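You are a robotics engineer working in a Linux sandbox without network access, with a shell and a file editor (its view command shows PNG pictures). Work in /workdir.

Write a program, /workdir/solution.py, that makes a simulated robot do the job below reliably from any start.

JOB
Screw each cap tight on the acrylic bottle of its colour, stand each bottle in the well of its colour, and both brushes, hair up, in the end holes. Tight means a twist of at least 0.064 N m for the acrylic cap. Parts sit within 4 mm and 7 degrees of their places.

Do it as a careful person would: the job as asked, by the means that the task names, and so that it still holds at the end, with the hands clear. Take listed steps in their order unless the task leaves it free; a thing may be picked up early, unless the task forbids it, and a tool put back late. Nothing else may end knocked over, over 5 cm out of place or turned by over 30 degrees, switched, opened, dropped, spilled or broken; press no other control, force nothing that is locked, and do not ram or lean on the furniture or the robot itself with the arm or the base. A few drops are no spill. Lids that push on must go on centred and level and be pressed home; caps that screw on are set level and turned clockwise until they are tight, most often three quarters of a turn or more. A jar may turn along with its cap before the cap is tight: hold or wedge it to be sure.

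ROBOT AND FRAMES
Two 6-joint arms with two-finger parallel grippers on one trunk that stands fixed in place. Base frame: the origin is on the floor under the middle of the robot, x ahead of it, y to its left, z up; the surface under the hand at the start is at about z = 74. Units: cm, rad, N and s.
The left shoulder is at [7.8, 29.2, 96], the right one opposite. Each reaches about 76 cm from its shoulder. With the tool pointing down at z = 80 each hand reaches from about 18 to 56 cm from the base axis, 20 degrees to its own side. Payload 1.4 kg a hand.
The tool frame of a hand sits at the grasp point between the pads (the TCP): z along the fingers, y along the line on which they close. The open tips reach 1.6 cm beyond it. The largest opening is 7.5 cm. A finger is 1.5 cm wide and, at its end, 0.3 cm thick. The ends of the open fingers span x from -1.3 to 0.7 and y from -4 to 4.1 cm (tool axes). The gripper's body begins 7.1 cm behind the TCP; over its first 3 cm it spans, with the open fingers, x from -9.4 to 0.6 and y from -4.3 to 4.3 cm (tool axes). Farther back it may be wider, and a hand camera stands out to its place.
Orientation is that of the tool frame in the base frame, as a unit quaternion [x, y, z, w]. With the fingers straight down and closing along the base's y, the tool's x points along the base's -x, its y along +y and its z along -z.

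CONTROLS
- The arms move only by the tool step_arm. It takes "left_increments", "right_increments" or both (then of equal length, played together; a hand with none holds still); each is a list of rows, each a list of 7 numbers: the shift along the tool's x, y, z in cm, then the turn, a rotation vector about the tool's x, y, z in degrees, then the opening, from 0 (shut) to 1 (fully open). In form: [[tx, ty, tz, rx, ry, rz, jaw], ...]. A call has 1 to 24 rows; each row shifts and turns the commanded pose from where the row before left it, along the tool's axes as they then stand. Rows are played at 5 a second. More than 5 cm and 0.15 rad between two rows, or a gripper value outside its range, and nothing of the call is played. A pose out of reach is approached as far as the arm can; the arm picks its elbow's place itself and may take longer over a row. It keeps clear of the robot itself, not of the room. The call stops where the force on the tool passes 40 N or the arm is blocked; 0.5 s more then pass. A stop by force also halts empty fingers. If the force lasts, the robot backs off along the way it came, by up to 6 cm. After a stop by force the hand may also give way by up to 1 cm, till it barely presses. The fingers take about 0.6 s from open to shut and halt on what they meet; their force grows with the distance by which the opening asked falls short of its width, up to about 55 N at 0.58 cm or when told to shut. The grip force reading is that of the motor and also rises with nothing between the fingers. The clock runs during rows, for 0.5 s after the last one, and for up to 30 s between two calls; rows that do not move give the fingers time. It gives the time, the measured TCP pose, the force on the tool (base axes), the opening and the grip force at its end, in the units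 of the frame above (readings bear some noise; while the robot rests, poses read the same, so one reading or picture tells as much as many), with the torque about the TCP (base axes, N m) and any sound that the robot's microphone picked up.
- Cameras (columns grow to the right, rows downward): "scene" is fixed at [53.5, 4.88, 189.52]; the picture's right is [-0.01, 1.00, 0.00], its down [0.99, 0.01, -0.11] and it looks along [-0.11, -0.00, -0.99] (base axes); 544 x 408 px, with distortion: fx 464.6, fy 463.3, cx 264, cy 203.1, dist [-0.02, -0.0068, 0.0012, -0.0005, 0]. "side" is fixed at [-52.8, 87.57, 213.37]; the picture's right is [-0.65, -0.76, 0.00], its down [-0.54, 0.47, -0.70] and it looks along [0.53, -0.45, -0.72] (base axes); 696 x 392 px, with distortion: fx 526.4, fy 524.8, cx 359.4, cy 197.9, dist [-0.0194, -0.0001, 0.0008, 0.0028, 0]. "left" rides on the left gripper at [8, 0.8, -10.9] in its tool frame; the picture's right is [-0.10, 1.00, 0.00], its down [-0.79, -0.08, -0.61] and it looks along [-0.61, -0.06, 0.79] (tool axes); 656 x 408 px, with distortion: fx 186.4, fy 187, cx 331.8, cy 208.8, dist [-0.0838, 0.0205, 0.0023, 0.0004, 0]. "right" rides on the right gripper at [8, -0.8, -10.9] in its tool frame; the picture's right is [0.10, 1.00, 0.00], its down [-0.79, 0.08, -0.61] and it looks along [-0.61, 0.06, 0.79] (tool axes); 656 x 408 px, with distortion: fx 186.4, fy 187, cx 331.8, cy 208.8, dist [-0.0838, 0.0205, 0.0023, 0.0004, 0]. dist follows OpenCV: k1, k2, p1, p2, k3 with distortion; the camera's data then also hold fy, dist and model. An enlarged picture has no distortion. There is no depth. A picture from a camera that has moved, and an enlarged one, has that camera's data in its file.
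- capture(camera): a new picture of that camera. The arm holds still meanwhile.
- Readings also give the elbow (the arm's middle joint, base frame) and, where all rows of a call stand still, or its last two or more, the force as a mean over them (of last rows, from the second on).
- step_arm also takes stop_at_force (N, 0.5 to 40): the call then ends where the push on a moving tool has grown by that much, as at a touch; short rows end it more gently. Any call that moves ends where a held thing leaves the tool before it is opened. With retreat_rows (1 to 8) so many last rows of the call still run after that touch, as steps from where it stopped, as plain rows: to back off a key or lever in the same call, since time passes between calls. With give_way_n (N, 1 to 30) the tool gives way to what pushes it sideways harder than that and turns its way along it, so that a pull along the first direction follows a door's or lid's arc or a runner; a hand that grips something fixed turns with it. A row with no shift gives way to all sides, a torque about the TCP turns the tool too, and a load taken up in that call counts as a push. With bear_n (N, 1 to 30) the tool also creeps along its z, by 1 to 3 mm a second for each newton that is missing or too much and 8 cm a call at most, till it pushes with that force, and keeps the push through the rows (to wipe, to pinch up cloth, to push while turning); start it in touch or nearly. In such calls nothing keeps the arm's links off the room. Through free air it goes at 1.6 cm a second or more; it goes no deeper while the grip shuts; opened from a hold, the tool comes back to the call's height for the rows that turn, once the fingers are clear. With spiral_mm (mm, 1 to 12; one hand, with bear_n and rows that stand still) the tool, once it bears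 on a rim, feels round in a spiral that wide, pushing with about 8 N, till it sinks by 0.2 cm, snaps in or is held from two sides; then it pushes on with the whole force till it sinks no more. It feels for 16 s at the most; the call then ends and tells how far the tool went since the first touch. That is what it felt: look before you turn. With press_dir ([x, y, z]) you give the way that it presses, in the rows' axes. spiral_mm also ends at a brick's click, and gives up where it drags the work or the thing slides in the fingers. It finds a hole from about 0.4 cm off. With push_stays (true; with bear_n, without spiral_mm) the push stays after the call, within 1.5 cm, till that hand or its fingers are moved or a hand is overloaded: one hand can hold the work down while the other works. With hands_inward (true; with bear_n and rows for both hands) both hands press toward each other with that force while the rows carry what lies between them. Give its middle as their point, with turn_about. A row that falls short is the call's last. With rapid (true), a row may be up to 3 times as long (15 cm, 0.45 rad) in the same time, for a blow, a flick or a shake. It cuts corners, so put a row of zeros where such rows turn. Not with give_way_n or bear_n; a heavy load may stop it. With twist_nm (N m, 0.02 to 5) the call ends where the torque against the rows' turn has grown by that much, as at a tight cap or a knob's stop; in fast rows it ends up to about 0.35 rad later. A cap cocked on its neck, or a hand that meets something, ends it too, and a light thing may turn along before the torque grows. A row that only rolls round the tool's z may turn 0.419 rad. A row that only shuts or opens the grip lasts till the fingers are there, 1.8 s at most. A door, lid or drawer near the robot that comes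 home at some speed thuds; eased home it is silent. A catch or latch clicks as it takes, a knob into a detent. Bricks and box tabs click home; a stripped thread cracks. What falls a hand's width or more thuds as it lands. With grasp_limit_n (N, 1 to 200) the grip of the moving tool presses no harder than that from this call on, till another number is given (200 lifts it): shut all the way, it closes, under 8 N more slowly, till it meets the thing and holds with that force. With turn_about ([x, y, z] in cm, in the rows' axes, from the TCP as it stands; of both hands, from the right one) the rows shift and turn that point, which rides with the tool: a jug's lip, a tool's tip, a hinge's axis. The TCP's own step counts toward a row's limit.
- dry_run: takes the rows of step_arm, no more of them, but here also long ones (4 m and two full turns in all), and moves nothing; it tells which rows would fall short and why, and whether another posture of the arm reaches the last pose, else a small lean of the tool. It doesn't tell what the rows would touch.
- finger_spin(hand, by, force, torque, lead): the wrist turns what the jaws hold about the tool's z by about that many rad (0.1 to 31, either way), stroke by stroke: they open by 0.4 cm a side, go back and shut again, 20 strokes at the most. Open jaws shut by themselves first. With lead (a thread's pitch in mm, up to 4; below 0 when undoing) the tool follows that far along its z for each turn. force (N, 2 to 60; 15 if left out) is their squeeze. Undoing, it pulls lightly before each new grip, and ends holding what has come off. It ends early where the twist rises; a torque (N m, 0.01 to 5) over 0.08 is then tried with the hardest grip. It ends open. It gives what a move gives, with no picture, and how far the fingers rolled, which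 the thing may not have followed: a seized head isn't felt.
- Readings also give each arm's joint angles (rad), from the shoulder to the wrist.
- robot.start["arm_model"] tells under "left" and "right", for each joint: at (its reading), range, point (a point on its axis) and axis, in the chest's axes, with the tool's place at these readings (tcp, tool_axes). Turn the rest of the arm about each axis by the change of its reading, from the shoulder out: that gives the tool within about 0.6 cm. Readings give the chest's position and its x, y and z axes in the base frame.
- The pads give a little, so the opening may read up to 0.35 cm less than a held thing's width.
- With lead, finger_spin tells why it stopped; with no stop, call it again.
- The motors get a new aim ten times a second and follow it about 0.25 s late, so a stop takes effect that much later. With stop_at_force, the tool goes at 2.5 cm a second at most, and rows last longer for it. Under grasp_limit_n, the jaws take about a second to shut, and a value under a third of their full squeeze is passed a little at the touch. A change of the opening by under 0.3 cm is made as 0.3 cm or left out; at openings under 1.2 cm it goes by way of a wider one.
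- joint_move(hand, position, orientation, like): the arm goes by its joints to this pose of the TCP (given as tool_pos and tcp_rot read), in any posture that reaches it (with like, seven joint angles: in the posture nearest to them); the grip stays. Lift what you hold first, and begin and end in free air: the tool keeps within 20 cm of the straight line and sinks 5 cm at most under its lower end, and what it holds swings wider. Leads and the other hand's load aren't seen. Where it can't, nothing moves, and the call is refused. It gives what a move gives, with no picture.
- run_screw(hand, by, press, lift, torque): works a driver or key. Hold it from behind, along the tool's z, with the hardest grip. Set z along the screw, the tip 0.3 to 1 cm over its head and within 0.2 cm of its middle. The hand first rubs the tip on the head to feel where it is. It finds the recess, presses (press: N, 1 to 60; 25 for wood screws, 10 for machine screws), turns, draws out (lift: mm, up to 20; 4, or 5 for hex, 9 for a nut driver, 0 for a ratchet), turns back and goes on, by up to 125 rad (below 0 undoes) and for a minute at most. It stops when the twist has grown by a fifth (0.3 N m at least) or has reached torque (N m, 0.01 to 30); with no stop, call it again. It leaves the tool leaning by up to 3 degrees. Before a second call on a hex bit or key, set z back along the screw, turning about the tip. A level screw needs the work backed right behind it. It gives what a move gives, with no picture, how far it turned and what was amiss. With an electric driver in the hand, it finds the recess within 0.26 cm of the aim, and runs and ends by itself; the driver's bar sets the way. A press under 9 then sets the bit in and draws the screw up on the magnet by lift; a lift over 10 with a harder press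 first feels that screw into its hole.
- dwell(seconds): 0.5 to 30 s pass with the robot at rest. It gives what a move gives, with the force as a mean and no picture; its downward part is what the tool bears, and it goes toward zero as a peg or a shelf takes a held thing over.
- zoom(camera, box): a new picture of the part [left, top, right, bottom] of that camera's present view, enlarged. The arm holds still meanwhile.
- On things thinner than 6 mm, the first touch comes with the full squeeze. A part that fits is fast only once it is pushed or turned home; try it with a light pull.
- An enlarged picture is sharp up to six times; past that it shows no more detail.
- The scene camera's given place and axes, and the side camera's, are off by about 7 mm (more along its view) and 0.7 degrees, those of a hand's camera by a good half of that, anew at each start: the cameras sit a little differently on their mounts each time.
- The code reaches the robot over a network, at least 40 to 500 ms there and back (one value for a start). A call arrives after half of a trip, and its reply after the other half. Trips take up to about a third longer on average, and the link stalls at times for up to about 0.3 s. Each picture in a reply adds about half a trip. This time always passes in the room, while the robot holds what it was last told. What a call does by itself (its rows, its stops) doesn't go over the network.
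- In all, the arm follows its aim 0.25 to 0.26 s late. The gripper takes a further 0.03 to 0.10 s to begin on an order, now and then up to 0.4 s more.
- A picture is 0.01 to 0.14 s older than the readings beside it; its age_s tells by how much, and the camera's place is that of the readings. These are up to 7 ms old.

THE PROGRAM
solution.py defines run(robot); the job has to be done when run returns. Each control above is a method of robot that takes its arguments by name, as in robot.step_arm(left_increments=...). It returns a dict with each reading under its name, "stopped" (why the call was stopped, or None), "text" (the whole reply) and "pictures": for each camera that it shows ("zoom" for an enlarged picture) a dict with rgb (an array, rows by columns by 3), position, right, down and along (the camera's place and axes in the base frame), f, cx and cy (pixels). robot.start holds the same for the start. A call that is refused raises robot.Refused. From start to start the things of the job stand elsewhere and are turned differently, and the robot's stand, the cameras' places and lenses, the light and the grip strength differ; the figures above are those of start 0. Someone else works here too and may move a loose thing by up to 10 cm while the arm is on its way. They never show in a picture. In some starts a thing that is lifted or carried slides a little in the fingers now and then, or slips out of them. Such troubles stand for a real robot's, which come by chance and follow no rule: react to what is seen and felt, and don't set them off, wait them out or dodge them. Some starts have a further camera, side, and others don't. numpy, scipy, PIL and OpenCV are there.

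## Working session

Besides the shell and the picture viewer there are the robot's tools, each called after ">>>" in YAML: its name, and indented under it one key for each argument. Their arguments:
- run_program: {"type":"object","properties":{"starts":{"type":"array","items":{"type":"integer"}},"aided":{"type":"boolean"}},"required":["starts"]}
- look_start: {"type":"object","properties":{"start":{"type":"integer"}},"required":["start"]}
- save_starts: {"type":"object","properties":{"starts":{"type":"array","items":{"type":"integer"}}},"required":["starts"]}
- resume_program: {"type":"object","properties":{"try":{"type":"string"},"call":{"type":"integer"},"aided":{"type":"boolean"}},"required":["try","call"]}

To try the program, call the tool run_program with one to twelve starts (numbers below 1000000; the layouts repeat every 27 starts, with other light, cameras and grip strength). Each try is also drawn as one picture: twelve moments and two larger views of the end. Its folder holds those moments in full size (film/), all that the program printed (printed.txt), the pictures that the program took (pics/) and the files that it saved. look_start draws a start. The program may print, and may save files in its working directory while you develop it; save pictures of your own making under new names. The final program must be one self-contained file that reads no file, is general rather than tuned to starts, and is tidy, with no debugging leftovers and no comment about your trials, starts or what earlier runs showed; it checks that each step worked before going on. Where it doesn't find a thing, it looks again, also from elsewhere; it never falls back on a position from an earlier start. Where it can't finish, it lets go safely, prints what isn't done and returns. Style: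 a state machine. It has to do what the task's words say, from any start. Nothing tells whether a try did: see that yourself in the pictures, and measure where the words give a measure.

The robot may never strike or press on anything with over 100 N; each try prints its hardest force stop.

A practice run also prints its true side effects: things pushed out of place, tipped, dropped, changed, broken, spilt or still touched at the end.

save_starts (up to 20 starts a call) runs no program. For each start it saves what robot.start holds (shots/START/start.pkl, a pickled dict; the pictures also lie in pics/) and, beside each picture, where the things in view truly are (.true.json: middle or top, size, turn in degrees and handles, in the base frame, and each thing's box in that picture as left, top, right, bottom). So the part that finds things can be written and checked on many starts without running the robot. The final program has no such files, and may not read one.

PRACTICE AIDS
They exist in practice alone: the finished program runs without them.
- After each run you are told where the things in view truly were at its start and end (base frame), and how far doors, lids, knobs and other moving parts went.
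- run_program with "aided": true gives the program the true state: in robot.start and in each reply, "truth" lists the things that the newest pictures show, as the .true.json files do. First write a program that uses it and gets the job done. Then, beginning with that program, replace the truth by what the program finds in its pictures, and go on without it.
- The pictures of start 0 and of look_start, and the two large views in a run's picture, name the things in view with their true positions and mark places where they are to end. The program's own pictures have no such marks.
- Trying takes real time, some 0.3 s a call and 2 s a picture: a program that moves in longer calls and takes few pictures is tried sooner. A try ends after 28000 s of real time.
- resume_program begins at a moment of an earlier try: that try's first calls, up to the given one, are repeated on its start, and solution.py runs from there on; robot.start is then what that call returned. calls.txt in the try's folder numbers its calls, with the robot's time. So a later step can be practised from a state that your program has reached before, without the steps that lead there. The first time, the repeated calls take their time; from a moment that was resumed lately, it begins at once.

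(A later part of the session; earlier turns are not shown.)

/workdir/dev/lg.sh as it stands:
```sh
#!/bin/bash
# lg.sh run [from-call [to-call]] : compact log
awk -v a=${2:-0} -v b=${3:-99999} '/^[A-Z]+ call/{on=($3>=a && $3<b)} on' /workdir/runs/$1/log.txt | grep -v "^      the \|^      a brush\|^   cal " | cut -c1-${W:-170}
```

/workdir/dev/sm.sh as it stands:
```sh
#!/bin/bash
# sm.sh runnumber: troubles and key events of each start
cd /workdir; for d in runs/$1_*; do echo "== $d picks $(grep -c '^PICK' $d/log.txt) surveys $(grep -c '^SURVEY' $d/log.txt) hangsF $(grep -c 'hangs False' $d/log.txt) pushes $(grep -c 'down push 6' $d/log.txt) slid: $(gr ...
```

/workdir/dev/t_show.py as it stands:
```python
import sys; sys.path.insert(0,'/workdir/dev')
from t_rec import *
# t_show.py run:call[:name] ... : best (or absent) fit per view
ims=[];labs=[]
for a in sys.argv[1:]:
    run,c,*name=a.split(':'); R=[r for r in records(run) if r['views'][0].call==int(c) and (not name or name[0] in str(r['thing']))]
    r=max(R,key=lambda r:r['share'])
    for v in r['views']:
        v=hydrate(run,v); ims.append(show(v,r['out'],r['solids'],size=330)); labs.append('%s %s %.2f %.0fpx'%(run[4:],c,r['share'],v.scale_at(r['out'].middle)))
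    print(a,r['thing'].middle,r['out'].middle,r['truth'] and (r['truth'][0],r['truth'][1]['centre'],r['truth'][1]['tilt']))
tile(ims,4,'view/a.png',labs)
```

>>> run_program:
  starts: [33,31,53,43,41,52,30,37,46]
  aided: true

```text
start 33: the program ran to its end; ended at 2711 s after 1376 calls; force stops 0; side effects: none; picture: runs/029_start33/film.png
truly, at the start (base frame, cm): acrylic bottle middle [27.0, -5.4, 79.0], turned -63.0 degrees; acrylic bottle middle [31.6, 55.2, 75.7], turned 175.0 degrees; acrylic bottle middle [31.5, -12.6, 79.0], turned -87.0 degrees; acrylic bottle middle [32.6, 34.3, 79.0], turned 108.0 degrees; acrylic bottle middle [48.9, 15.6, 79.0], turned 77.0 degrees; shader brush middle [21.0, 8.3, 76.3], turned -1.0 degrees; shader brush middle [25.8, 8.3, 76.3], turned -1.0 degrees; acrylic cap middle [20.6, 40.0, 75.6], turned -118.0 degrees; acrylic cap middle [17.3, -7.5, 75.6], turned -109.0 degrees; acrylic cap middle [39.4, 39.6, 75.6], turned -145.0 degrees; acrylic cap middle [31.0, -17.3, 75.6], turned 104.0 degrees; acrylic cap middle [24.3, -21.1, 75.6], turned -56.0 degrees; paint stand middle [37.6, 8.0, 77.9], turned -90.0 degrees; painting board middle [33.0, 8.0, 75.1], turned -90.0 degrees; paint stand leaflet middle [67.9, 11.7, 87.3], turned -82.0 degrees
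truly, at the end (base frame, cm): acrylic bottle middle [37.8, 18.7, 79.6], turned -43.0 degrees; acrylic bottle middle [42.2, -25.8, 79.0], turned 100.0 degrees; acrylic bottle middle [38.1, 7.9, 79.6], turned 73.0 degrees; acrylic bottle middle [38.0, 2.6, 79.6], turned -20.0 degrees; acrylic bottle middle [38.0, -2.9, 79.6], turned 158.0 degrees; shader brush middle [37.9, 23.4, 84.9], turned -35.0 degrees; shader brush middle [37.8, -7.2, 84.9], turned -15.0 degrees; acrylic cap middle [37.8, 18.7, 84.0], turned -98.0 degrees; acrylic cap middle [17.3, -7.6, 75.6], turned -109.0 degrees; acrylic cap middle [38.1, 7.9, 84.0], turned 46.0 degrees; acrylic cap middle [38.0, 2.6, 84.0], turned 78.0 degrees; acrylic cap middle [38.0, -2.9, 84.0], turned 4.0 degrees
PICK: the cap of well 1 is not to be seen where it should be
TIGHTEN: the cap on the bottle of well 1 has not come down
PICK: the cap of well 4 is not to be seen where it should be
PICK: the cap of well 4 is not to be seen where it should be
PICK: the cap of well 4 is not to be seen where it should be
PICK: the cap of well 4 is not to be seen where it should be
PICK: the cap of well 4 is no longer where it was
PICK: the cap of well 4 is not to be seen where it should be
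Not done: the cap on the bottle of well 4 is not tight.
Not done: the bottle of well 4 is not in its place.
calls 1376 t 2711.0 cpu 247 MB 294

start 31: the program ran to its end; ended at 2012 s after 1202 calls; force stops 0; side effects: none; picture: runs/029_start31/film.png
truly, at the start (base frame, cm): acrylic bottle middle [26.4, -21.4, 79.0], turned 47.0 degrees; acrylic bottle middle [51.9, 17.5, 79.0], turned -150.0 degrees; acrylic bottle middle [27.0, -11.7, 79.0], turned -90.0 degrees; acrylic bottle middle [31.0, 33.4, 79.0], turned -74.0 degrees; acrylic bottle middle [51.4, 36.2, 79.0], turned -113.0 degrees; shader brush middle [26.0, 8.3, 76.3], turned -1.0 degrees; shader brush middle [30.8, 8.3, 76.3], turned -1.0 degrees; acrylic cap middle [55.0, 26.4, 75.5], turned -22.0 degrees; acrylic cap middle [20.5, -18.6, 75.4], turned -142.0 degrees; acrylic cap middle [30.6, 43.2, 75.6], turned 78.0 degrees; acrylic cap middle [35.5, -13.6, 75.6], turned 16.0 degrees; acrylic cap middle [21.0, 8.9, 75.5], turned -61.0 degrees; paint stand middle [42.6, 8.0, 77.9], turned -90.0 degrees; painting board middle [38.0, 8.0, 75.1], turned -90.0 degrees
truly, at the end (base frame, cm): acrylic bottle middle [42.8, 18.7, 79.6], turned 170.0 degrees; acrylic bottle middle [42.9, 13.4, 79.6], turned -141.0 degrees; acrylic bottle middle [42.9, 7.8, 79.6], turned 135.0 degrees; acrylic bottle middle [42.9, 2.5, 79.6], turned 132.0 degrees; acrylic bottle middle [42.9, -2.8, 79.6], turned -146.0 degrees; shader brush middle [42.9, 23.3, 84.9], turned -30.0 degrees; shader brush middle [42.9, -7.3, 84.9], turned 2.0 degrees; acrylic cap middle [42.8, 18.7, 84.0], turned 61.0 degrees; acrylic cap middle [42.9, 13.4, 84.0], turned -135.0 degrees; acrylic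 cap middle [42.9, 7.8, 84.0], turned 108.0 degrees; acrylic cap middle [42.9, 2.5, 84.0], turned -77.0 degrees; acrylic cap middle [42.9, -2.8, 84.0], turned -52.0 degrees
PICK: the cap of well 4 is not to be seen where it should be
PICK: the cap of well 4 is not to be seen where it should be
PICK: the cap of well 4 is not to be seen where it should be
PICK: the cap of well 4 is not to be seen where it should be
All caps are tight, and all bottles and brushes stand in their places.
calls 1202 t 2011.5 cpu 185 MB 301

start 53: the program ran to its end; ended at 1456 s after 675 calls; force stops 0; side effects: none; picture: runs/029_start53/film.png
truly, at the start (base frame, cm): acrylic bottle middle [43.6, -27.5, 79.0], turned -93.0 degrees; acrylic bottle middle [50.3, 5.3, 79.0], turned 89.0 degrees; acrylic bottle middle [21.8, -33.0, 79.0], turned -98.0 degrees; acrylic bottle middle [52.2, 21.5, 79.0], turned 31.0 degrees; acrylic bottle middle [60.7, -11.0, 79.0], turned -40.0 degrees; shader brush middle [34.8, -1.9, 76.3], turned -46.0 degrees; shader brush middle [38.2, -5.3, 76.3], turned -46.0 degrees; acrylic cap middle [36.8, 6.1, 75.6], turned -114.0 degrees; acrylic cap middle [19.2, -15.3, 75.6], turned 154.0 degrees; acrylic cap middle [63.9, 9.6, 75.6], turned 166.0 degrees; acrylic cap middle [25.2, -24.6, 75.6], turned 113.0 degrees; acrylic cap middle [41.4, -34.1, 75.6], turned 92.0 degrees; paint stand middle [46.4, -13.9, 77.9], turned -135.0 degrees; painting board middle [43.1, -10.6, 75.1], turned -135.0 degrees; paint stand leaflet middle [67.1, -28.5, 87.3], turned -136.0 degrees
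truly, at the end (base frame, cm): acrylic bottle middle [43.6, -27.5, 79.0], turned -93.0 degrees; acrylic bottle middle [25.4, -41.1, 79.0], turned 90.0 degrees; acrylic bottle middle [26.2, -29.1, 79.0], turned -49.0 degrees; acrylic bottle middle [26.8, -17.4, 79.0], turned -22.0 degrees; acrylic bottle middle [32.6, -35.0, 79.0], turned -134.0 degrees; shader brush middle [34.8, -1.9, 76.3], turned -46.0 degrees; shader brush middle [38.2, -5.3, 76.3], turned -46.0 degrees; acrylic cap middle [36.8, 6.1, 75.6], turned -114.0 degrees; acrylic cap middle [19.1, -15.4, 75.6], turned 154.0 degrees; acrylic cap middle [26.2, -29.1, 83.4], turned 96.0 degrees; acrylic cap middle [26.8, -17.4, 83.4], turned -177.0 degrees; acrylic cap middle [32.6, -35.0, 83.4], turned 38.0 degrees; painting board middle [43.1, -10.6, 75.1], turned -135.0 degrees; paint stand middle [46.3, -13.9, 77.9], turned -135.0 degrees
PLACE: the right arm was stopped: stopped in row 4 (right hand): the held thing left the tool; the commanded pose is now the measured one
PICK: the left arm was stopped: left hand out of reach, approached as far as the arm can
PICK: the left arm was stopped: left hand out of reach, approached as far as the arm can
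SURVEY: the left arm was stopped: left hand out of reach, approached as far as the arm can
SURVEY: the left arm was stopped: left hand out of reach, approached as far as the arm can
SURVEY: the left arm was stopped: left hand out of reach, approached as far as the arm can
SURVEY: the left arm was stopped: left hand out of reach, approached as far as the arm can
SURVEY: the left arm was stopped: left hand out of reach, approached as far as the arm can
SURVEY: the left arm was stopped: left hand out of reach, approached as far as the arm can
SURVEY: the left arm was stopped: left hand out of reach, approached as far as the arm can
SURVEY: the left arm was stopped: left hand out of reach, approached as far as the arm can
SURVEY: the left arm was stopped: left hand out of reach, approached as far as the arm can
SURVEY: the left arm was stopped: left hand out of reach, approached as far as the arm can
SURVEY: the left arm was stopped: left hand out of reach, approached as far as the arm can
FINISH: the left arm was stopped: left hand out of reach, approached as far as the arm can
Not done: the cap on the bottle of well 4 is not tight.
Not done: the cap on the bottle of well 5 is not tight.
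Not done: the bottle of well 1 is not in its place.
Not done: the bottle of well 2 is not in its place.
Not done: the bottle of well 3 is not in its place.
Not done: the bottle of well 4 is not in its place.
Not done: the bottle of well 5 is not in its place.
Not done: a brush is not in its place.
Not done: a brush is not in its place.
calls 662 t 1455.7 cpu 94 MB 298

start 43: the program ran to its end; ended at 2114 s after 1099 calls; force stops 0; side effects: none; picture: runs/029_start43/film.png
truly, at the start (base frame, cm): acrylic bottle middle [51.1, -53.3, 75.8], turned 1.0 degrees; acrylic bottle middle [62.5, 3.1, 79.0], turned 1.0 degrees; acrylic bottle middle [59.0, -34.2, 79.0], turned -130.0 degrees; acrylic bottle middle [40.9, 17.6, 79.0], turned 171.0 degrees; acrylic bottle middle [62.9, -10.5, 79.0], turned -45.0 degrees; shader brush middle [36.0, -6.7, 76.3], turned -1.0 degrees; shader brush middle [40.8, -6.7, 76.3], turned -1.0 degrees; acrylic cap middle [54.5, 28.9, 75.6], turned -126.0 degrees; acrylic cap middle [37.7, -34.2, 75.6], turned 180.0 degrees; acrylic cap middle [30.7, 13.4, 75.4], turned 144.0 degrees; acrylic cap middle [30.8, -26.1, 75.4], turned -104.0 degrees; acrylic cap middle [45.0, -26.2, 75.6], turned -74.0 degrees; painting board middle [48.0, -7.0, 75.1], turned -90.0 degrees; paint stand middle [52.6, -7.0, 77.9], turned -90.0 degrees
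truly, at the end (base frame, cm): acrylic bottle middle [52.8, 3.7, 79.6], turned 151.0 degrees; acrylic bottle middle [52.9, -1.5, 79.6], turned -20.0 degrees; acrylic bottle middle [53.0, -7.1, 79.6], turned -28.0 degrees; acrylic bottle middle [53.0, -12.5, 79.6], turned -157.0 degrees; acrylic bottle middle [52.9, -17.9, 79.6], turned -3.0 degrees; shader brush middle [52.9, 8.3, 84.9], turned -45.0 degrees; shader brush middle [52.9, -22.3, 84.9], turned 90.0 degrees; acrylic cap middle [52.8, 3.7, 84.0], turned -126.0 degrees; acrylic cap middle [52.9, -1.5, 84.0], turned 80.0 degrees; acrylic cap middle [53.0, -7.1, 84.0], turned -12.0 degrees; acrylic cap middle [53.0, -12.5, 84.0], turned -43.0 degrees; acrylic cap middle [53.0, -17.9, 84.0], turned -47.0 degrees
All caps are tight, and all bottles and brushes stand in their places.
calls 1099 t 2114.3 cpu 137 MB 301

start 41: the program ran to its end; ended at 1768 s after 1053 calls; force stops 0; side effects: none; picture: runs/029_start41/film.png
truly, at the start (base frame, cm): acrylic bottle middle [41.0, -52.8, 75.8], turned 176.0 degrees; acrylic bottle middle [58.9, 21.7, 79.0], turned -1.0 degrees; acrylic bottle middle [39.5, -25.4, 79.0], turned -58.0 degrees; acrylic bottle middle [63.8, 14.5, 79.0], turned 69.0 degrees; acrylic bottle middle [62.0, -12.3, 79.0], turned 69.0 degrees; shader brush middle [36.0, -6.7, 76.3], turned -1.0 degrees; shader brush middle [40.8, -6.7, 76.3], turned -1.0 degrees; acrylic cap middle [49.5, 13.5, 75.6], turned 162.0 degrees; acrylic cap middle [31.7, -30.7, 75.6], turned -70.0 degrees; acrylic cap middle [33.2, 27.7, 75.6], turned 51.0 degrees; acrylic cap middle [45.4, -19.2, 75.6], turned -16.0 degrees; acrylic cap middle [55.2, -35.7, 75.6], turned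 -42.0 degrees; painting board middle [48.0, -7.0, 75.1], turned -90.0 degrees; paint stand middle [52.6, -7.0, 77.9], turned -90.0 degrees
truly, at the end (base frame, cm): acrylic bottle middle [52.8, 3.8, 79.6], turned -46.0 degrees; acrylic bottle middle [52.9, -1.6, 79.6], turned -55.0 degrees; acrylic bottle middle [53.0, -6.9, 79.6], turned -162.0 degrees; acrylic bottle middle [53.0, -12.5, 79.6], turned 2.0 degrees; acrylic bottle middle [53.0, -17.7, 79.6], turned -51.0 degrees; shader brush middle [53.1, 8.4, 84.9], turned 46.0 degrees; shader brush middle [53.0, -22.3, 84.9], turned 30.0 degrees; acrylic cap middle [52.8, 3.8, 84.0], turned 41.0 degrees; acrylic cap middle [52.9, -1.6, 84.0], turned 102.0 degrees; acrylic cap middle [53.0, -6.9, 84.0], turned 67.0 degrees; acrylic cap middle [53.0, -12.5, 84.0], turned -7.0 degrees; acrylic cap middle [53.0, -17.7, 84.0], turned -87.0 degrees
All caps are tight, and all bottles and brushes stand in their places.
calls 1053 t 1767.6 cpu 114 MB 295

start 52: the program ran to its end; ended at 1779 s after 1064 calls; force stops 0; side effects: none; picture: runs/029_start52/film.png
truly, at the start (base frame, cm): acrylic bottle middle [47.6, -20.9, 79.0], turned -178.0 degrees; acrylic bottle middle [22.4, 27.2, 79.0], turned -82.0 degrees; acrylic bottle middle [41.0, -32.7, 79.0], turned -168.0 degrees; acrylic bottle middle [49.5, 5.1, 79.0], turned -127.0 degrees; acrylic bottle middle [22.2, 40.8, 79.0], turned -3.0 degrees; shader brush middle [26.0, 3.3, 76.3], turned -1.0 degrees; shader brush middle [30.8, 3.3, 76.3], turned -1.0 degrees; acrylic cap middle [37.3, 25.4, 75.6], turned -172.0 degrees; acrylic cap middle [40.1, -27.0, 75.6], turned -28.0 degrees; acrylic cap middle [35.8, 34.7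, 75.6], turned 177.0 degrees; acrylic cap middle [20.4, -14.3, 75.4], turned -83.0 degrees; acrylic cap middle [36.2, -6.5, 75.6], turned -157.0 degrees; paint stand middle [42.6, 3.0, 77.9], turned -90.0 degrees; painting board middle [38.0, 3.0, 75.1], turned -90.0 degrees; paint stand leaflet middle [68.5, 6.8, 87.3], turned -96.0 degrees
truly, at the end (base frame, cm): acrylic bottle middle [42.9, 13.8, 79.6], turned 57.0 degrees; acrylic bottle middle [42.9, 8.3, 79.6], turned -90.0 degrees; acrylic bottle middle [42.9, 3.0, 79.6], turned -44.0 degrees; acrylic bottle middle [43.0, -2.3, 79.6], turned 173.0 degrees; acrylic bottle middle [43.0, -7.8, 79.6], turned -62.0 degrees; shader brush middle [42.9, -12.4, 84.9], turned 0.0 degrees; shader brush middle [43.0, 18.3, 84.9], turned -31.0 degrees; acrylic cap middle [42.9, 13.8, 84.0], turned 51.0 degrees; acrylic cap middle [42.9, 8.3, 84.0], turned -66.0 degrees; acrylic cap middle [42.9, 3.0, 84.0], turned -87.0 degrees; acrylic cap middle [43.0, -2.3, 84.0], turned -123.0 degrees; acrylic cap middle [43.0, -7.8, 84.0], turned -38.0 degrees
All caps are tight, and all bottles and brushes stand in their places.
calls 1064 t 1779.2 cpu 123 MB 312

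start 30: the program ran to its end; ended at 2733 s after 1398 calls; force stops 0; side effects: none; picture: runs/029_start30/film.png
truly, at the start (base frame, cm): acrylic bottle middle [63.1, -0.4, 79.0], turned 145.0 degrees; acrylic bottle middle [54.3, 41.0, 79.0], turned -41.0 degrees; acrylic bottle middle [39.6, -32.8, 79.0], turned -100.0 degrees; acrylic bottle middle [51.8, 28.1, 79.0], turned -157.0 degrees; acrylic bottle middle [35.9, 27.6, 79.0], turned -34.0 degrees; shader brush middle [36.0, 3.3, 76.3], turned -1.0 degrees; shader brush middle [40.8, 3.3, 76.3], turned -1.0 degrees; acrylic cap middle [40.0, 43.5, 75.6], turned 177.0 degrees; acrylic cap middle [63.8, -10.6, 75.6], turned -171.0 degrees; acrylic cap middle [35.0, 37.8, 75.6], turned 50.0 degrees; acrylic cap middle [55.2, -19.7, 75.6], turned 104.0 degrees; acrylic cap middle [55.7, -29.3, 75.6], turned -81.0 degrees; painting board middle [48.0, 3.0, 75.1], turned -90.0 degrees; paint stand middle [52.6, 3.0, 77.9], turned -90.0 degrees
truly, at the end (base frame, cm): acrylic bottle middle [52.9, 13.7, 79.6], turned -147.0 degrees; acrylic bottle middle [52.8, 8.3, 79.6], turned -129.0 degrees; acrylic bottle middle [52.8, 3.1, 79.6], turned -89.0 degrees; acrylic bottle middle [52.9, -2.4, 79.6], turned 150.0 degrees; acrylic bottle middle [52.9, -7.8, 79.6], turned -120.0 degrees; shader brush middle [52.9, -12.2, 84.9], turned -1.0 degrees; shader brush middle [52.7, 18.2, 84.9], turned 30.0 degrees; acrylic cap middle [52.9, 13.7, 84.0], turned -150.0 degrees; acrylic cap middle [52.8, 8.3, 84.0], turned -92.0 degrees; acrylic cap middle [52.8, 3.1, 84.0], turned -21.0 degrees; acrylic cap middle [52.9, -2.4, 84.0], turned 157.0 degrees; acrylic cap middle [52.9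, -7.8, 84.0], turned 72.0 degrees
PLACE: the left arm was stopped: stopped in row 7 (left hand): the held thing left the tool; the commanded pose is now the measured one
PLACE: the right arm was stopped: stopped in row 10 (right hand): the held thing left the tool; the commanded pose is now the measured one
All caps are tight, and all bottles and brushes stand in their places.
calls 1398 t 2732.8 cpu 188 MB 313

start 37: the program ran to its end; ended at 2437 s after 1375 calls; force stops 0; side effects: none; picture: runs/029_start37/film.png
truly, at the start (base frame, cm): acrylic bottle middle [39.3, -7.0, 79.0], turned -34.0 degrees; acrylic bottle middle [38.7, 26.5, 79.0], turned 19.0 degrees; acrylic bottle middle [41.0, -38.5, 75.7], turned 0.0 degrees; acrylic bottle middle [56.0, 29.0, 79.0], turned -156.0 degrees; acrylic bottle middle [32.8, 40.9, 79.0], turned -162.0 degrees; shader brush middle [31.0, 8.3, 76.3], turned -1.0 degrees; shader brush middle [35.8, 8.3, 76.3], turned -1.0 degrees; acrylic cap middle [41.1, 43.1, 75.6], turned 51.0 degrees; acrylic cap middle [25.7, -26.8, 75.4], turned -63.0 degrees; acrylic cap middle [46.0, 27.8, 75.6], turned 83.0 degrees; acrylic cap middle [45.8, -24.9, 75.6], turned 113.0 degrees; acrylic cap middle [30.1, -14.5, 75.6], turned 68.0 degrees; painting board middle [43.0, 8.0, 75.1], turned -90.0 degrees; paint stand middle [47.6, 8.0, 77.9], turned -90.0 degrees
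truly, at the end (base frame, cm): acrylic bottle middle [48.0, 18.7, 79.6], turned 75.0 degrees; acrylic bottle middle [53.7, 14.1, 78.2], turned -148.0 degrees; acrylic bottle middle [47.8, 7.9, 79.6], turned 151.0 degrees; acrylic bottle middle [47.9, 2.6, 79.6], turned 155.0 degrees; acrylic bottle middle [47.8, -2.9, 79.6], turned 96.0 degrees; shader brush middle [48.0, -7.4, 84.9], turned 0.0 degrees; shader brush middle [47.9, 23.3, 84.9], turned 3.0 degrees; acrylic cap middle [48.0, 18.7, 84.0], turned -170.0 degrees; acrylic cap middle [57.7, 14.1, 76.3], turned 134.0 degrees; acrylic cap middle [47.8, 7.9, 84.0], turned 145.0 degrees; acrylic cap middle [47.9, 2.6, 84.0], turned -65.0 degrees; acrylic cap middle [47.8, -2.9, 84.0], turned 161.0 degrees
PLACE: the right arm was stopped: stopped in row 4 (right hand): the held thing left the tool; the commanded pose is now the measured one
PLACE: the bottle of well 4 is not to be seen where it should be
Not done: the bottle of well 4 is not in its place.
calls 1375 t 2436.9 cpu 286 MB 301

start 46: the program ran to its end; ended at 2825 s after 1646 calls; force stops 4, the hardest at 61 N; side effects: none; picture: runs/029_start46/film.png
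truly, at the start (base frame, cm): acrylic bottle middle [59.3, -19.8, 79.0], turned -1.0 degrees; acrylic bottle middle [45.5, 40.3, 79.0], turned -153.0 degrees; acrylic bottle middle [63.0, -13.9, 79.0], turned -112.0 degrees; acrylic bottle middle [61.0, 32.5, 79.0], turned -155.0 degrees; acrylic bottle middle [35.5, 25.5, 79.0], turned -161.0 degrees; shader brush middle [36.0, 3.3, 76.3], turned -1.0 degrees; shader brush middle [40.8, 3.3, 76.3], turned -1.0 degrees; acrylic cap middle [39.9, 32.1, 75.6], turned -92.0 degrees; acrylic cap middle [34.7, -19.3, 75.6], turned -164.0 degrees; acrylic cap middle [33.6, 42.9, 75.6], turned 127.0 degrees; acrylic cap middle [39.1, -35.2, 75.6], turned 76.0 degrees; acrylic cap middle [46.2, -16.0, 75.6], turned -83.0 degrees; painting board middle [48.0, 3.0, 75.1], turned -90.0 degrees; paint stand middle [52.6, 3.0, 77.9], turned -90.0 degrees
truly, at the end (base frame, cm): acrylic bottle middle [53.0, 13.8, 79.6], turned -89.0 degrees; acrylic bottle middle [52.9, 8.3, 79.6], turned -163.0 degrees; acrylic bottle middle [52.9, 3.0, 79.6], turned -118.0 degrees; acrylic bottle middle [52.9, -2.4, 79.6], turned 112.0 degrees; acrylic bottle middle [52.9, -7.9, 79.6], turned -111.0 degrees; shader brush middle [53.1, -12.2, 84.9], turned -1.0 degrees; shader brush middle [53.0, 18.3, 84.9], turned -13.0 degrees; acrylic cap middle [53.0, 13.8, 84.0], turned 120.0 degrees; acrylic cap middle [52.9, 8.3, 84.0], turned -54.0 degrees; acrylic cap middle [52.9, 3.0, 84.0], turned 52.0 degrees; acrylic cap middle [52.9, -2.4, 84.0], turned 117.0 degrees; acrylic cap middle [52.9, -7.9, 84.0], turned 12.0 degrees
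PLACE: the bottle of well 5 is not to be seen where it should be
RECOVER: the right arm was stopped: stopped in row 6 (right hand): the force on the tool passed its limit at 55 N (the readings are from after the stop); the commanded pose is now the measured one
RECOVER: the right arm was stopped: stopped in row 6 (right hand): the force on the tool passed its limit at 61 N (the readings are from after the stop); the commanded pose is now the measured one
RECOVER: the right arm was stopped: stopped in row 6 (right hand): the force on the tool passed its limit at 60 N (the readings are from after the stop); the commanded pose is now the measured one
TIGHTEN: the bottle of well 5 is not to be seen where it should be
TIGHTEN: the bottle of well 5 is not to be seen where it should be
All caps are tight, and all bottles and brushes stand in their places.
calls 1646 t 2824.9 cpu 255 MB 300
```

```bash
cd /workdir; sort -k2 -n /tmp/mem.txt | tail -1; dev/sm.sh 029
```

```text
15:00:22 2375
== runs/029_start30 picks 28 surveys 3 hangsF 2 pushes 27 slid: 0.52  calls 1398 t 2732.8 cpu 188 MB 313
   PLACE 754:   !!! Trouble('the left arm was stopped: stopped in row 7 (left hand): the held thing left the tool; the commanded pose is now the measu
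   PLACE 1016:    [call 1017 {'heard': 'thud', 'stopped in row 10 (right hand)': 'the held thing left the tool; the commanded pose is now the measured
   PLACE 1016:   !!! Trouble('the right arm was stopped: stopped in row 10 (right hand): the held thing left the tool; the commanded pose is now the m
== runs/029_start31 picks 24 surveys 5 hangsF 0 pushes 15 slid: 0.75  calls 1202 t 2011.5 cpu 185 MB 301
   TIGHTEN 399:       ABSENT #404 the bottle of well 3 share 0.44 n 41 paint 0.43
   PICK 653:   !!! Trouble('the cap of well 4 is not to be seen where it should be') 
   PICK 695:   !!! Trouble('the cap of well 4 is not to be seen where it should be') 
   PICK 739:   !!! Trouble('the cap of well 4 is not to be seen where it should be') 
   PICK 783:   !!! Trouble('the cap of well 4 is not to be seen where it should be') 
== runs/029_start33 picks 23 surveys 12 hangsF 0 pushes 13 slid: 0.51  calls 1376 t 2711.0 cpu 247 MB 294
   PICK 109:   !!! Trouble('the cap of well 1 is not to be seen where it should be') 
   TIGHTEN 218:   !!! Trouble('the cap on the bottle of well 1 has not come down') 
   TIGHTEN 706:       ABSENT #711 the bottle of well 5 share 0.49 n 45 paint 0.00
   PICK 804:   !!! Trouble('the cap of well 4 is not to be seen where it should be') 
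   PICK 848:   !!! Trouble('the cap of well 4 is not to be seen where it should be') 
   PICK 892:   !!! Trouble('the cap of well 4 is not to be seen where it should be') 
   PICK 936:   !!! Trouble('the cap of well 4 is not to be seen where it should be') 
   PICK 979:       ABSENT #983 the cap of well 4 share 0.38 n 23 paint 0.42
   PICK 979:   !!! Trouble('the cap of well 4 is no longer where it was') 
   PICK 1019:   !!! Trouble('the cap of well 4 is not to be seen where it should be') 
== runs/029_start37 picks 20 surveys 8 hangsF 2 pushes 22 slid:  calls 1375 t 2436.9 cpu 286 MB 301
   PLACE 830:   !!! Trouble('the right arm was stopped: stopped in row 4 (right hand): the held thing left the tool; the commanded pose is now the mea
   PLACE 926:   !!! Trouble('the bottle of well 4 is not to be seen where it should be') 
   SURVEY 954:       the bottle of well 4 9.850000000000001 MISSING
   SURVEY 1009:       the bottle of well 4 9.850000000000001 MISSING
   SURVEY 1068:       the bottle of well 4 9.850000000000001 MISSING
== runs/029_start41 picks 19 surveys 1 hangsF 0 pushes 15 slid:  calls 1053 t 1767.6 cpu 114 MB 295
== runs/029_start43 picks 23 surveys 1 hangsF 0 pushes 16 slid: 0.75  calls 1099 t 2114.3 cpu 137 MB 301
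== runs/029_start46 picks 26 surveys 7 hangsF 10 pushes 30 slid: 0.64  calls 1646 t 2824.9 cpu 255 MB 300
   PLACE 891:   !!! Trouble('the bottle of well 5 is not to be seen where it should be') 
   RECOVER 898:   !!! Trouble('the right arm was stopped: stopped in row 6 (right hand): the force on the tool passed its limit at 55 N (the readings 
   RECOVER 903:   !!! Trouble('the right arm was stopped: stopped in row 6 (right hand): the force on the tool passed its limit at 61 N (the readings 
   RECOVER 908:   !!! Trouble('the right arm was stopped: stopped in row 6 (right hand): the force on the tool passed its limit at 60 N (the readings 
   TIGHTEN 952:   !!! Trouble('the bottle of well 5 is not to be seen where it should be') 
   TIGHTEN 996:   !!! Trouble('the bottle of well 5 is not to be seen where it should be') 
   SURVEY 1005:       the cap of well 5 2.12 MISSING
   SURVEY 1062:       the cap of well 5 2.12 MISSING
   SURVEY 1112:       the cap of well 5 2.12 MISSING
== runs/029_start52 picks 21 surveys 1 hangsF 0 pushes 15 slid: 0.7  calls 1064 t 1779.2 cpu 123 MB 312
== runs/029_start53 picks 12 surveys 14 hangsF 0 pushes 9 slid: 0.49  calls 662 t 1455.7 cpu 94 MB 298
   PLACE 105:   !!! Trouble('the right arm was stopped: stopped in row 4 (right hand): the held thing left the tool; the commanded pose is now the mea
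   PICK 594:   !!! Trouble('the left arm was stopped: left hand out of reach, approached as far as the arm can') 
   PICK 644:   !!! Trouble('the left arm was stopped: left hand out of reach, approached as far as the arm can') 
   SURVEY 650:   !!! Trouble('the left arm was stopped: left hand out of reach, approached as far as the arm can') 
   SURVEY 651:   !!! Trouble('the left arm was stopped: left hand out of reach, approached as far as the arm can') 
   SURVEY 652:   !!! Trouble('the left arm was stopped: left hand out of reach, approached as far as the arm can') 
   SURVEY 653:   !!! Trouble('the left arm was stopped: left hand out of reach, approached as far as the arm can') 
   SURVEY 654:   !!! Trouble('the left arm was stopped: left hand out of reach, approached as far as the arm can') 
   SURVEY 655:   !!! Trouble('the left arm was stopped: left hand out of reach, approached as far as the arm can') 
   SURVEY 656:   !!! Trouble('the left arm was stopped: left hand out of reach, approached as far as the arm can') 
   SURVEY 657:   !!! Trouble('the left arm was stopped: left hand out of reach, approached as far as the arm can') 
   SURVEY 658:   !!! Trouble('the left arm was stopped: left hand out of reach, approached as far as the arm can') 
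   SURVEY 659:   !!! Trouble('the left arm was stopped: left hand out of reach, approached as far as the arm can') 
   SURVEY 660:   !!! Trouble('the left arm was stopped: left hand out of reach, approached as far as the arm can') 
```

```bash
cd /workdir; W=190 dev/lg.sh 029_start33 109 110; W=190 dev/lg.sh 029_start33 804 805;  W=190 dev/lg.sh 029_start33 848 849; W=190 dev/lg.sh 029_start31 653 654; W=190 dev/lg.sh 029_start31 695 696; W=190 dev/lg.sh 029_start31 827 840 | head; grep -h -A14 "^SURVEY" runs/029_start33/log.txt | grep "cap of well 4"
```

```text
CHOOSE call 109 t 245 cpu 32 
PICK call 109 t 245 cpu 34 the cap of well 1 right cost 4.39 lean 0 held 0 from [ 25.38 -21.36  75.66] -> [30.66 -0.31 74.6 ] 
      fit #116 cap L2.12 sp 0.25 share 0.15 n 10/65 paint 0.00 d [-0.48  0.02  0.01] err [-6.93 -3.74  0.07] tilt 0.1/0
      fit #116 cap L2.12 sp 0.80 share 0.38 n 22/58 paint 0.00 d [ 2.45  0.6  -0.17] err [-3.99 -3.15 -0.11] tilt 6.5/0
      fit #116 cap L2.12 sp 0.25 share 0.19 n 10/67+14/62 paint 0.00 d [ 0.39 -0.17  0.  ] err [-6.05 -3.93  0.06] tilt 0.1/0
  !!! Trouble('the cap of well 1 is not to be seen where it should be') 
CHOOSE call 804 t 1611 cpu 118 
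PICK call 804 t 1611 cpu 119 the cap of well 4 right cost 2.29 lean 10 held 10 from [18.03 -7.95 75.66] -> [ 43.22 -26.49  83.38] ONTO
      fit #811 cap L2.12 sp 0.25 share 0.00 n 0/66 paint 0.62 d [0. 0. 0.] err [-0.    0.08  0.06] tilt 0.0/0
      fit #811 cap L2.12 sp 0.80 share 0.00 n 0/66 paint 0.62 d [0. 0. 0.] err [-0.    0.08  0.06] tilt 0.0/0
      fit #811 cap L2.12 sp 0.25 share 0.27 n 1/67+31/51 paint 0.44 d [ 0.12 -0.11 -0.  ] err [ 0.12 -0.03  0.06] tilt 0.2/0
  !!! Trouble('the cap of well 4 is not to be seen where it should be') 
CHOOSE call 848 t 1687 cpu 129 
PICK call 848 t 1687 cpu 132 the cap of well 4 right cost 2.83 lean 10 held 10 from [18.18 -8.02 75.63] -> [ 43.13 -25.81  83.17] ONTO
      fit #855 cap L2.12 sp 0.25 share 0.00 n 0/66 paint 0.61 d [0. 0. 0.] err [0.14 0.   0.06] tilt 0.0/0
      fit #855 cap L2.12 sp 0.80 share 0.00 n 0/65 paint 0.61 d [0. 0. 0.] err [0.14 0.   0.06] tilt 0.0/0
      fit #855 cap L2.12 sp 0.25 share 0.28 n 0/66+32/47 paint 0.39 d [ 0.04 -0.08  0.  ] err [ 0.19 -0.08  0.06] tilt 0.2/0
  !!! Trouble('the cap of well 4 is not to be seen where it should be') 
CHOOSE call 653 t 1135 cpu 83 
PICK call 653 t 1135 cpu 85 the cap of well 4 right cost 2.10 lean 0 held 0 from [ 21.75 -19.4   75.46] -> [ 34.29 -20.71  74.6 ] 
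      fit #658 cap L2.12 sp 0.25 share 0.00 n 0/63 paint 0.61 d [-0.   -0.07  0.01] err [-0.03 -0.08  0.07] tilt 14.9/16
      fit #658 cap L2.12 sp 0.80 share 0.15 n 7/46 paint 0.60 d [ 1.41 -2.02  0.49] err [ 1.39 -2.02  0.54] tilt 14.3/16
      fit #658 cap L2.12 sp 0.25 share 0.32 n 0/61+37/53 paint 0.34 d [-0.01 -0.08  0.  ] err [-0.04 -0.08  0.06] tilt 19.5/16
  !!! Trouble('the cap of well 4 is not to be seen where it should be') 
CHOOSE call 695 t 1190 cpu 95 
PICK call 695 t 1190 cpu 98 the cap of well 4 right cost 2.25 lean 0 held 0 from [ 21.75 -19.35  75.47] -> [ 30.32 -24.74  74.6 ] 
      fit #702 cap L2.12 sp 0.25 share 0.02 n 1/65 paint 0.60 d [ 0.    0.25 -0.04] err [-0.02  0.29  0.03] tilt 16.9/16
      fit #702 cap L2.12 sp 0.80 share 0.07 n 4/54 paint 0.61 d [1.25 0.89 0.39] err [1.22 0.93 0.46] tilt 13.1/16
      fit #702 cap L2.12 sp 0.25 share 0.37 n 0/58+40/50 paint 0.36 d [-0.09 -0.02  0.03] err [-0.12  0.02  0.09] tilt 20.8/16
  !!! Trouble('the cap of well 4 is not to be seen where it should be') 
CHOOSE call 827 t 1390 cpu 135 
PICK call 827 t 1390 cpu 138 the cap of well 4 right cost 2.57 lean 15 held 15 from [ 21.73 -19.37  75.47] -> [ 30.32 -24.74  74.6 ] 
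      fit #834 cap L2.12 sp 0.25 share 0.89 n 50/56 paint 0.86 d [-0.15 -0.03 -0.08] err [-0.2  -0.01 -0.01] tilt 15.1/16
      settle 0.10/0.09 n840
      closed gap 2.64 off [0.02 0.04 0.01]
      the cap of well 4 2.12 (array([18.  , -7.98, 75.67]), 'err [-0.03 -0.05  0.07] tilt 0.3/0')
      the cap of well 4 2.12 (array([17.99, -7.97, 75.67]), 'err [-0.04 -0.04  0.07] tilt 0.3/0')
      the cap of well 4 2.12 (array([18.03, -7.95, 75.66]), 'err [-0.   -0.02  0.06] tilt 0.1/0')
      the cap of well 4 2.12 (array([18.18, -8.02, 75.63]), 'err [0.15 0.01 0.03] tilt 0.1/0')
PICK call 848 t 1687 cpu 132 the cap of well 4 right cost 2.83 lean 10 held 10 from [18.18 -8.02 75.63] -> [ 43.13 -25.81  83.17] ONTO
      the cap of well 4 2.12 (array([18.  , -7.99, 75.67]), 'err [-0.03  0.04  0.06] tilt 0.3/0')
PICK call 892 t 1771 cpu 143 the cap of well 4 right cost 3.52 lean 5 held 5 from [18.   -7.99 75.67] -> [ 43.08 -25.88  82.94] ONTO
      the cap of well 4 2.12 (array([17.98, -7.99, 75.64]), 'err [-0.05  0.04  0.04] tilt 0.2/0')
PICK call 936 t 1853 cpu 156 the cap of well 4 left cost 4.43 lean 5 held 5 from [17.98 -7.99 75.64] -> [26.74 -8.35 74.6 ] 
      the cap of well 4 2.12 (array([18.06, -7.95, 75.66]), 'err [0.03 0.08 0.05] tilt 0.1/0')
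PICK call 979 t 1934 cpu 169 the cap of well 4 right cost 4.26 lean 15 held 15 from [18.06 -7.95 75.66] -> [ 34.87 -22.27  74.6 ] 
      ABSENT #983 the cap of well 4 share 0.38 n 23 paint 0.42
      the cap of well 4 2.12 (array([18.09, -8.04, 75.62]), 'err [ 0.05 -0.01  0.02] tilt 0.2/0')
PICK call 1019 t 2013 cpu 183 the cap of well 4 right cost 3.82 lean 5 held 5 from [18.09 -8.04 75.62] -> [ 43.09 -25.89  82.96] ONTO
      the cap of well 4 2.12 (array([18.01, -7.98, 75.68]), 'err [-0.02  0.05  0.08] tilt 0.2/0')
      the cap of well 4 2.12 (array([18.1 , -7.92, 75.65]), 'err [0.07 0.01 0.05] tilt 0.1/0')
      the cap of well 4 2.12 (array([18.04, -7.95, 75.7 ]), 'err [ 0.01 -0.02  0.1 ] tilt 0.2/0')
      the cap of well 4 2.12 (array([18.07, -7.92, 75.66]), 'err [0.03 0.01 0.06] tilt 0.1/0')
```

```bash
cd /workdir; python3 dev/t_show.py 029_start33:811 029_start33:855 029_start31:658 029_start33:983:"cap of well 4" 029_start31:834
```

```text
029_start33:811 [18.03 -7.95 75.66] [18.15 -8.06 75.66] (array([ 0.12, -0.03,  0.06]), [17.3, -7.6, 75.6], 0)
029_start33:855 [18.18 -8.03 75.66] [18.22 -8.11 75.66] (array([ 0.19, -0.08,  0.06]), [17.3, -7.6, 75.6], 0)
029_start31:658 [ 21.75 -19.4   75.46] [ 21.74 -19.47  75.46] (array([-0.04, -0.08,  0.06]), [20.4, -18.6, 75.4], 16)
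029_start33:983:cap of well 4 [18.06 -7.95 75.66] [17.81 -8.2  75.66] (array([-0.22, -0.17,  0.06]), [17.3, -7.6, 75.6], 0)
029_start31:834 [ 21.73 -19.37  75.47] [ 21.58 -19.4   75.39] (array([-0.2 , -0.01, -0.01]), [20.4, -18.6, 75.4], 16)
```

View /workdir/view/a.png

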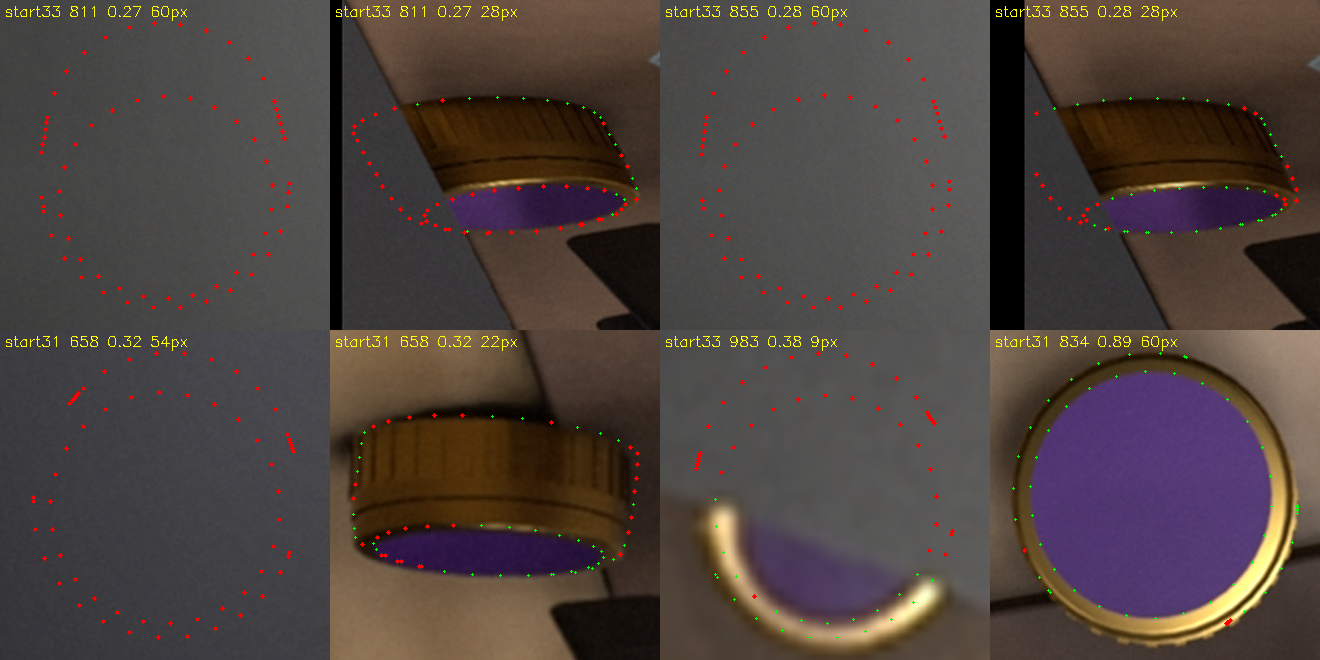

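```bash
cd /workdir; W=150 dev/lg.sh 029_start33 188 330 | grep -v "L10.25\|L10.05" | head -75
```

```text
PLACE call 188 t 395 cpu 46 
      fit #190 cap L2.12 sp 0.10 share 0.96 n 39/41+15/15 paint 0.86 d [-0.02 -0.08  0.03] err [ 0.19 -0.03 -0.02] tilt 0.4/1
      fit #190 cap L2.12 sp 0.50 share 1.00 n 40/40+15/15 paint 0.86 d [-0.08 -0.11  0.11] err [ 0.14 -0.05  0.05] tilt 0.6/1
    load [ 0.01 -0.08  1.03] [-0.09 -0.   -1.  ] slid 0.09
      fit #193 cap L2.12 sp 0.10 share 0.81 n 36/48+15/15 paint 0.86 d [-0.03 -0.13  0.04] err [ 0.19 -0.14 -0.06] tilt 0.4/0
      fit #193 cap L2.12 sp 0.50 share 0.83 n 37/48+15/15 paint 0.86 d [-0.12 -0.14  0.19] err [ 0.1  -0.14  0.09] tilt 1.3/0
    load [ 0.04 -0.21  0.99] [-0.08 -0.   -1.  ] slid 0.15
      fit #193 bottle L8.82 sp 0.25 share 0.76 n 68/89 paint 0.86 d [0.15 0.11 0.06] err [ 0.04 -0.1   0.05] tilt 0.1/0
      settle 0.06/0.07 n200
      down push 0: off [-0.02  0.06  0.15] F [0.  0.6 7.9]
      down push 6: off [-0.03 -0.01  0.21] F [-2.  -0.8 14.7]
      settle 0.05/0.07 n203
      down push 0: off [ 0.03  0.04 -0.04] F [-3.4 -0.2  1.4]
      down push 6: off [ 0.19 -0.09 -0.13] F [3.3 0.9 3.5]
      settle 0.07/0.07 n207
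      down push 0: off [ 0.17 -0.09 -0.06] F [-1.4  0.   1.9]
      down push 6: off [ 0.11 -0.02 -0.09] F [ 5.6 -0.6  5.4]
      fit #212 bottle L8.82 sp 0.10 share 0.42 n 15/55+34/62 paint 0.15 d [-0.02  0.24  0.01] err [ 0.32 -0.66 -1.33] tilt 1.3/1
      fit #212 bottle L8.82 sp 0.10 share 0.89 n 40/43+27/32 paint 0.92 d [-0.06  0.04  0.02] err [0.12 0.01 0.07] tilt 0.3/1
      fit #212 bottle L8.82 sp 0.60 share 0.88 n 39/43+27/32 paint 0.92 d [-0.08  0.04  0.06] err [0.1  0.01 0.11] tilt 0.3/1
    hangs True (array([ 0.5 , -0.15,  5.92]), array([-0.08, -0.01, -1.  ])) ([41.8, 32.9, 80.4], 166.0, 1)
      down push 0: off [-0.08  0.06  0.02] F [-0.1 -0.4  4.3]
      fit #218 bottle L10.45 sp 0.25 share 0.84 n 84/100 paint 0.90 d [-0.13  0.1   0.01] err [0.1  0.01 0.01] tilt 0.5/0
      fit #218 bottle L9.85 sp 0.25 share 0.65 n 66/102 paint 0.90 d [0.05 0.08 0.22] err [ 0.29 -0.02  0.22] tilt 0.9/0
    placed the bottle of well 1 [42.45 31.9  74.71]  ([41.9, 32.1, 84.0], 13.0, 0) ([41.9, 32.1, 79.0], 166.0, 0)
CHOOSE call 218 t 442 cpu 48 
TIGHTEN call 218 t 442 cpu 48 the bottle of well 1
      fit #223 bottle L10.45 sp 0.25 share 0.90 n 90/100 paint 0.90 d [-0.03 -0.13  0.08] err [ 0.17 -0.14  0.08] tilt 0.6/0
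      fit #223 bottle L9.85 sp 0.25 share 0.61 n 62/102 paint 0.90 d [-0.    0.01  0.21] err [ 0.19 -0.01  0.21] tilt 1.3/0
      settle 0.08/0.09 n224
      closed gap 2.64 off [ 0.08 -0.02 -0.01]
    stroke 149 of 150 stopped False ([41.9, 32.1, 84.0], 13.0, 0) ([41.9, 32.1, 79.0], 166.0, 0)
      fit #232 bottle L10.45 sp 0.25 share 0.87 n 87/100 paint 0.90 d [ 0.01 -0.21 -0.04] err [ 0.11  0.13 -0.04] tilt 0.8/0
      fit #232 bottle L9.85 sp 0.25 share 0.74 n 75/102 paint 0.90 d [ 0.02 -0.16  0.23] err [0.12 0.16 0.23] tilt 0.8/0
      settle 0.10/0.09 n234
      closed gap 2.64 off [-0.02 -0.09  0.08]
    stroke 149 of 150 stopped False ([42.0, 31.6, 83.8], -139.0, 0) ([42.0, 31.6, 79.0], 165.0, 0)
      fit #242 bottle L10.45 sp 0.25 share 0.89 n 89/100 paint 0.90 d [ 0.35 -0.54 -0.07] err [ 0.09  0.03 -0.07] tilt 0.5/0
      fit #242 bottle L9.85 sp 0.25 share 0.67 n 68/102 paint 0.90 d [ 0.38 -0.42  0.23] err [0.11 0.15 0.23] tilt 0.6/0
      settle 0.07/0.09 n246
      closed gap 2.62 off [-0.04  0.01 -0.04]
    stroke 149 of 150 stopped False ([42.4, 31.2, 83.7], 71.0, 0) ([42.4, 31.2, 79.0], 163.0, 0)
      fit #254 bottle L10.45 sp 0.25 share 0.79 n 79/100 paint 0.90 d [ 0.09 -0.26 -0.2 ] err [ 0.11  0.08 -0.2 ] tilt 0.5/0
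      fit #254 bottle L9.85 sp 0.25 share 0.83 n 85/102 paint 0.90 d [ 0.1  -0.19  0.24] err [0.13 0.15 0.23] tilt 0.4/0
      settle 0.03/0.09 n255
      closed gap 2.64 off [ 0.04 -0.04 -0.03]
    stroke 149 of 150 stopped False ([42.5, 30.9, 83.6], -80.0, 0) ([42.5, 30.9, 79.0], 162.0, 0)
      fit #263 bottle L10.45 sp 0.25 share 0.81 n 80/99 paint 0.90 d [-0.06 -0.16 -0.27] err [ 0.08  0.12 -0.27] tilt 0.8/0
      fit #263 bottle L9.85 sp 0.25 share 0.87 n 89/102 paint 0.90 d [-0.06 -0.17  0.18] err [0.08 0.1  0.17] tilt 0.6/0
      settle 0.08/0.09 n266
      closed gap 2.64 off [0.   0.07 0.04]
   [call 269 step_arm stopped: stopped in row 17 (left hand): the torque grew by the amount asked; the commanded pose is now the measured one]
   [call 269 {'stopped in row 17 (left hand)': 'the torque grew by the amount asked; the commanded pose is now the measured one'}]
    stroke 112 of 140 stopped True ([42.5, 30.8, 83.5], 129.0, 0) ([42.5, 30.8, 79.0], 159.0, 0)
      fit #273 bottle L10.45 sp 0.25 share 0.67 n 68/101 paint 0.90 d [-0.11 -0.2  -0.3 ] err [ 0.1  -0.09 -0.3 ] tilt 0.5/0
      fit #273 bottle L9.85 sp 0.25 share 0.87 n 90/103 paint 0.90 d [-0.11 -0.09  0.08] err [0.1  0.02 0.08] tilt 0.5/0
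      settle 0.07/0.09 n277
      closed gap 2.66 off [ 0.03 -0.07  0.05]
   [call 280 step_arm stopped: stopped in row 3 (left hand): the torque grew by the amount asked; the commanded pose is now the measured one]
   [call 280 {'stopped in row 3 (left hand)': 'the torque grew by the amount asked; the commanded pose is now the measured one'}]
    stroke 3 of 30 stopped True ([42.4, 30.8, 83.4], 17.0, 0) ([42.4, 30.8, 79.0], 158.0, 0)
      fit #285 bottle L10.45 sp 0.25 share 0.85 n 85/100 paint 0.90 d [-0.04 -0.31 -0.3 ] err [ 0.1  -0.11 -0.31] tilt 0.6/0
      fit #285 bottle L9.85 sp 0.25 share 0.82 n 84/102 paint 0.90 d [-0.01 -0.21  0.07] err [ 0.12 -0.02  0.07] tilt 0.6/0
  !!! Trouble('the cap on the bottle of well 1 has not come down') 
RECOVER call 285 t 588 cpu 52 
SURVEY call 286 t 590 cpu 52 
      stand #289 (array([-0.01, -0.02, -0.  ]), np.float64(-0.02))
CHOOSE call 322 t 648 cpu 61 
TIGHTEN call 322 t 648 cpu 61 the bottle of well 1
      fit #328 bottle L10.45 sp 0.25 share 0.77 n 75/98 paint 0.90 d [ 0.16 -0.05 -0.1 ] err [ 0.08 -0.14 -0.1 ] tilt 1.0/0
      fit #328 bottle L9.85 sp 0.25 share 0.92 n 92/100 paint 0.90 d [0.18 0.03 0.03] err [ 0.1  -0.07  0.03] tilt 0.5/0
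      settle 0.04/0.09 n329
      closed gap 2.66 off [ 0.01  0.05 -0.09]
   [call 332 step_arm stopped: stopped in row 3 (left hand): the torque grew by the amount asked; the commanded pose is now the measured one]
   [call 332 {'stopped in row 3 (left hand)': 'the torque grew by the amount asked; the commanded pose is now the measured one'}]
```

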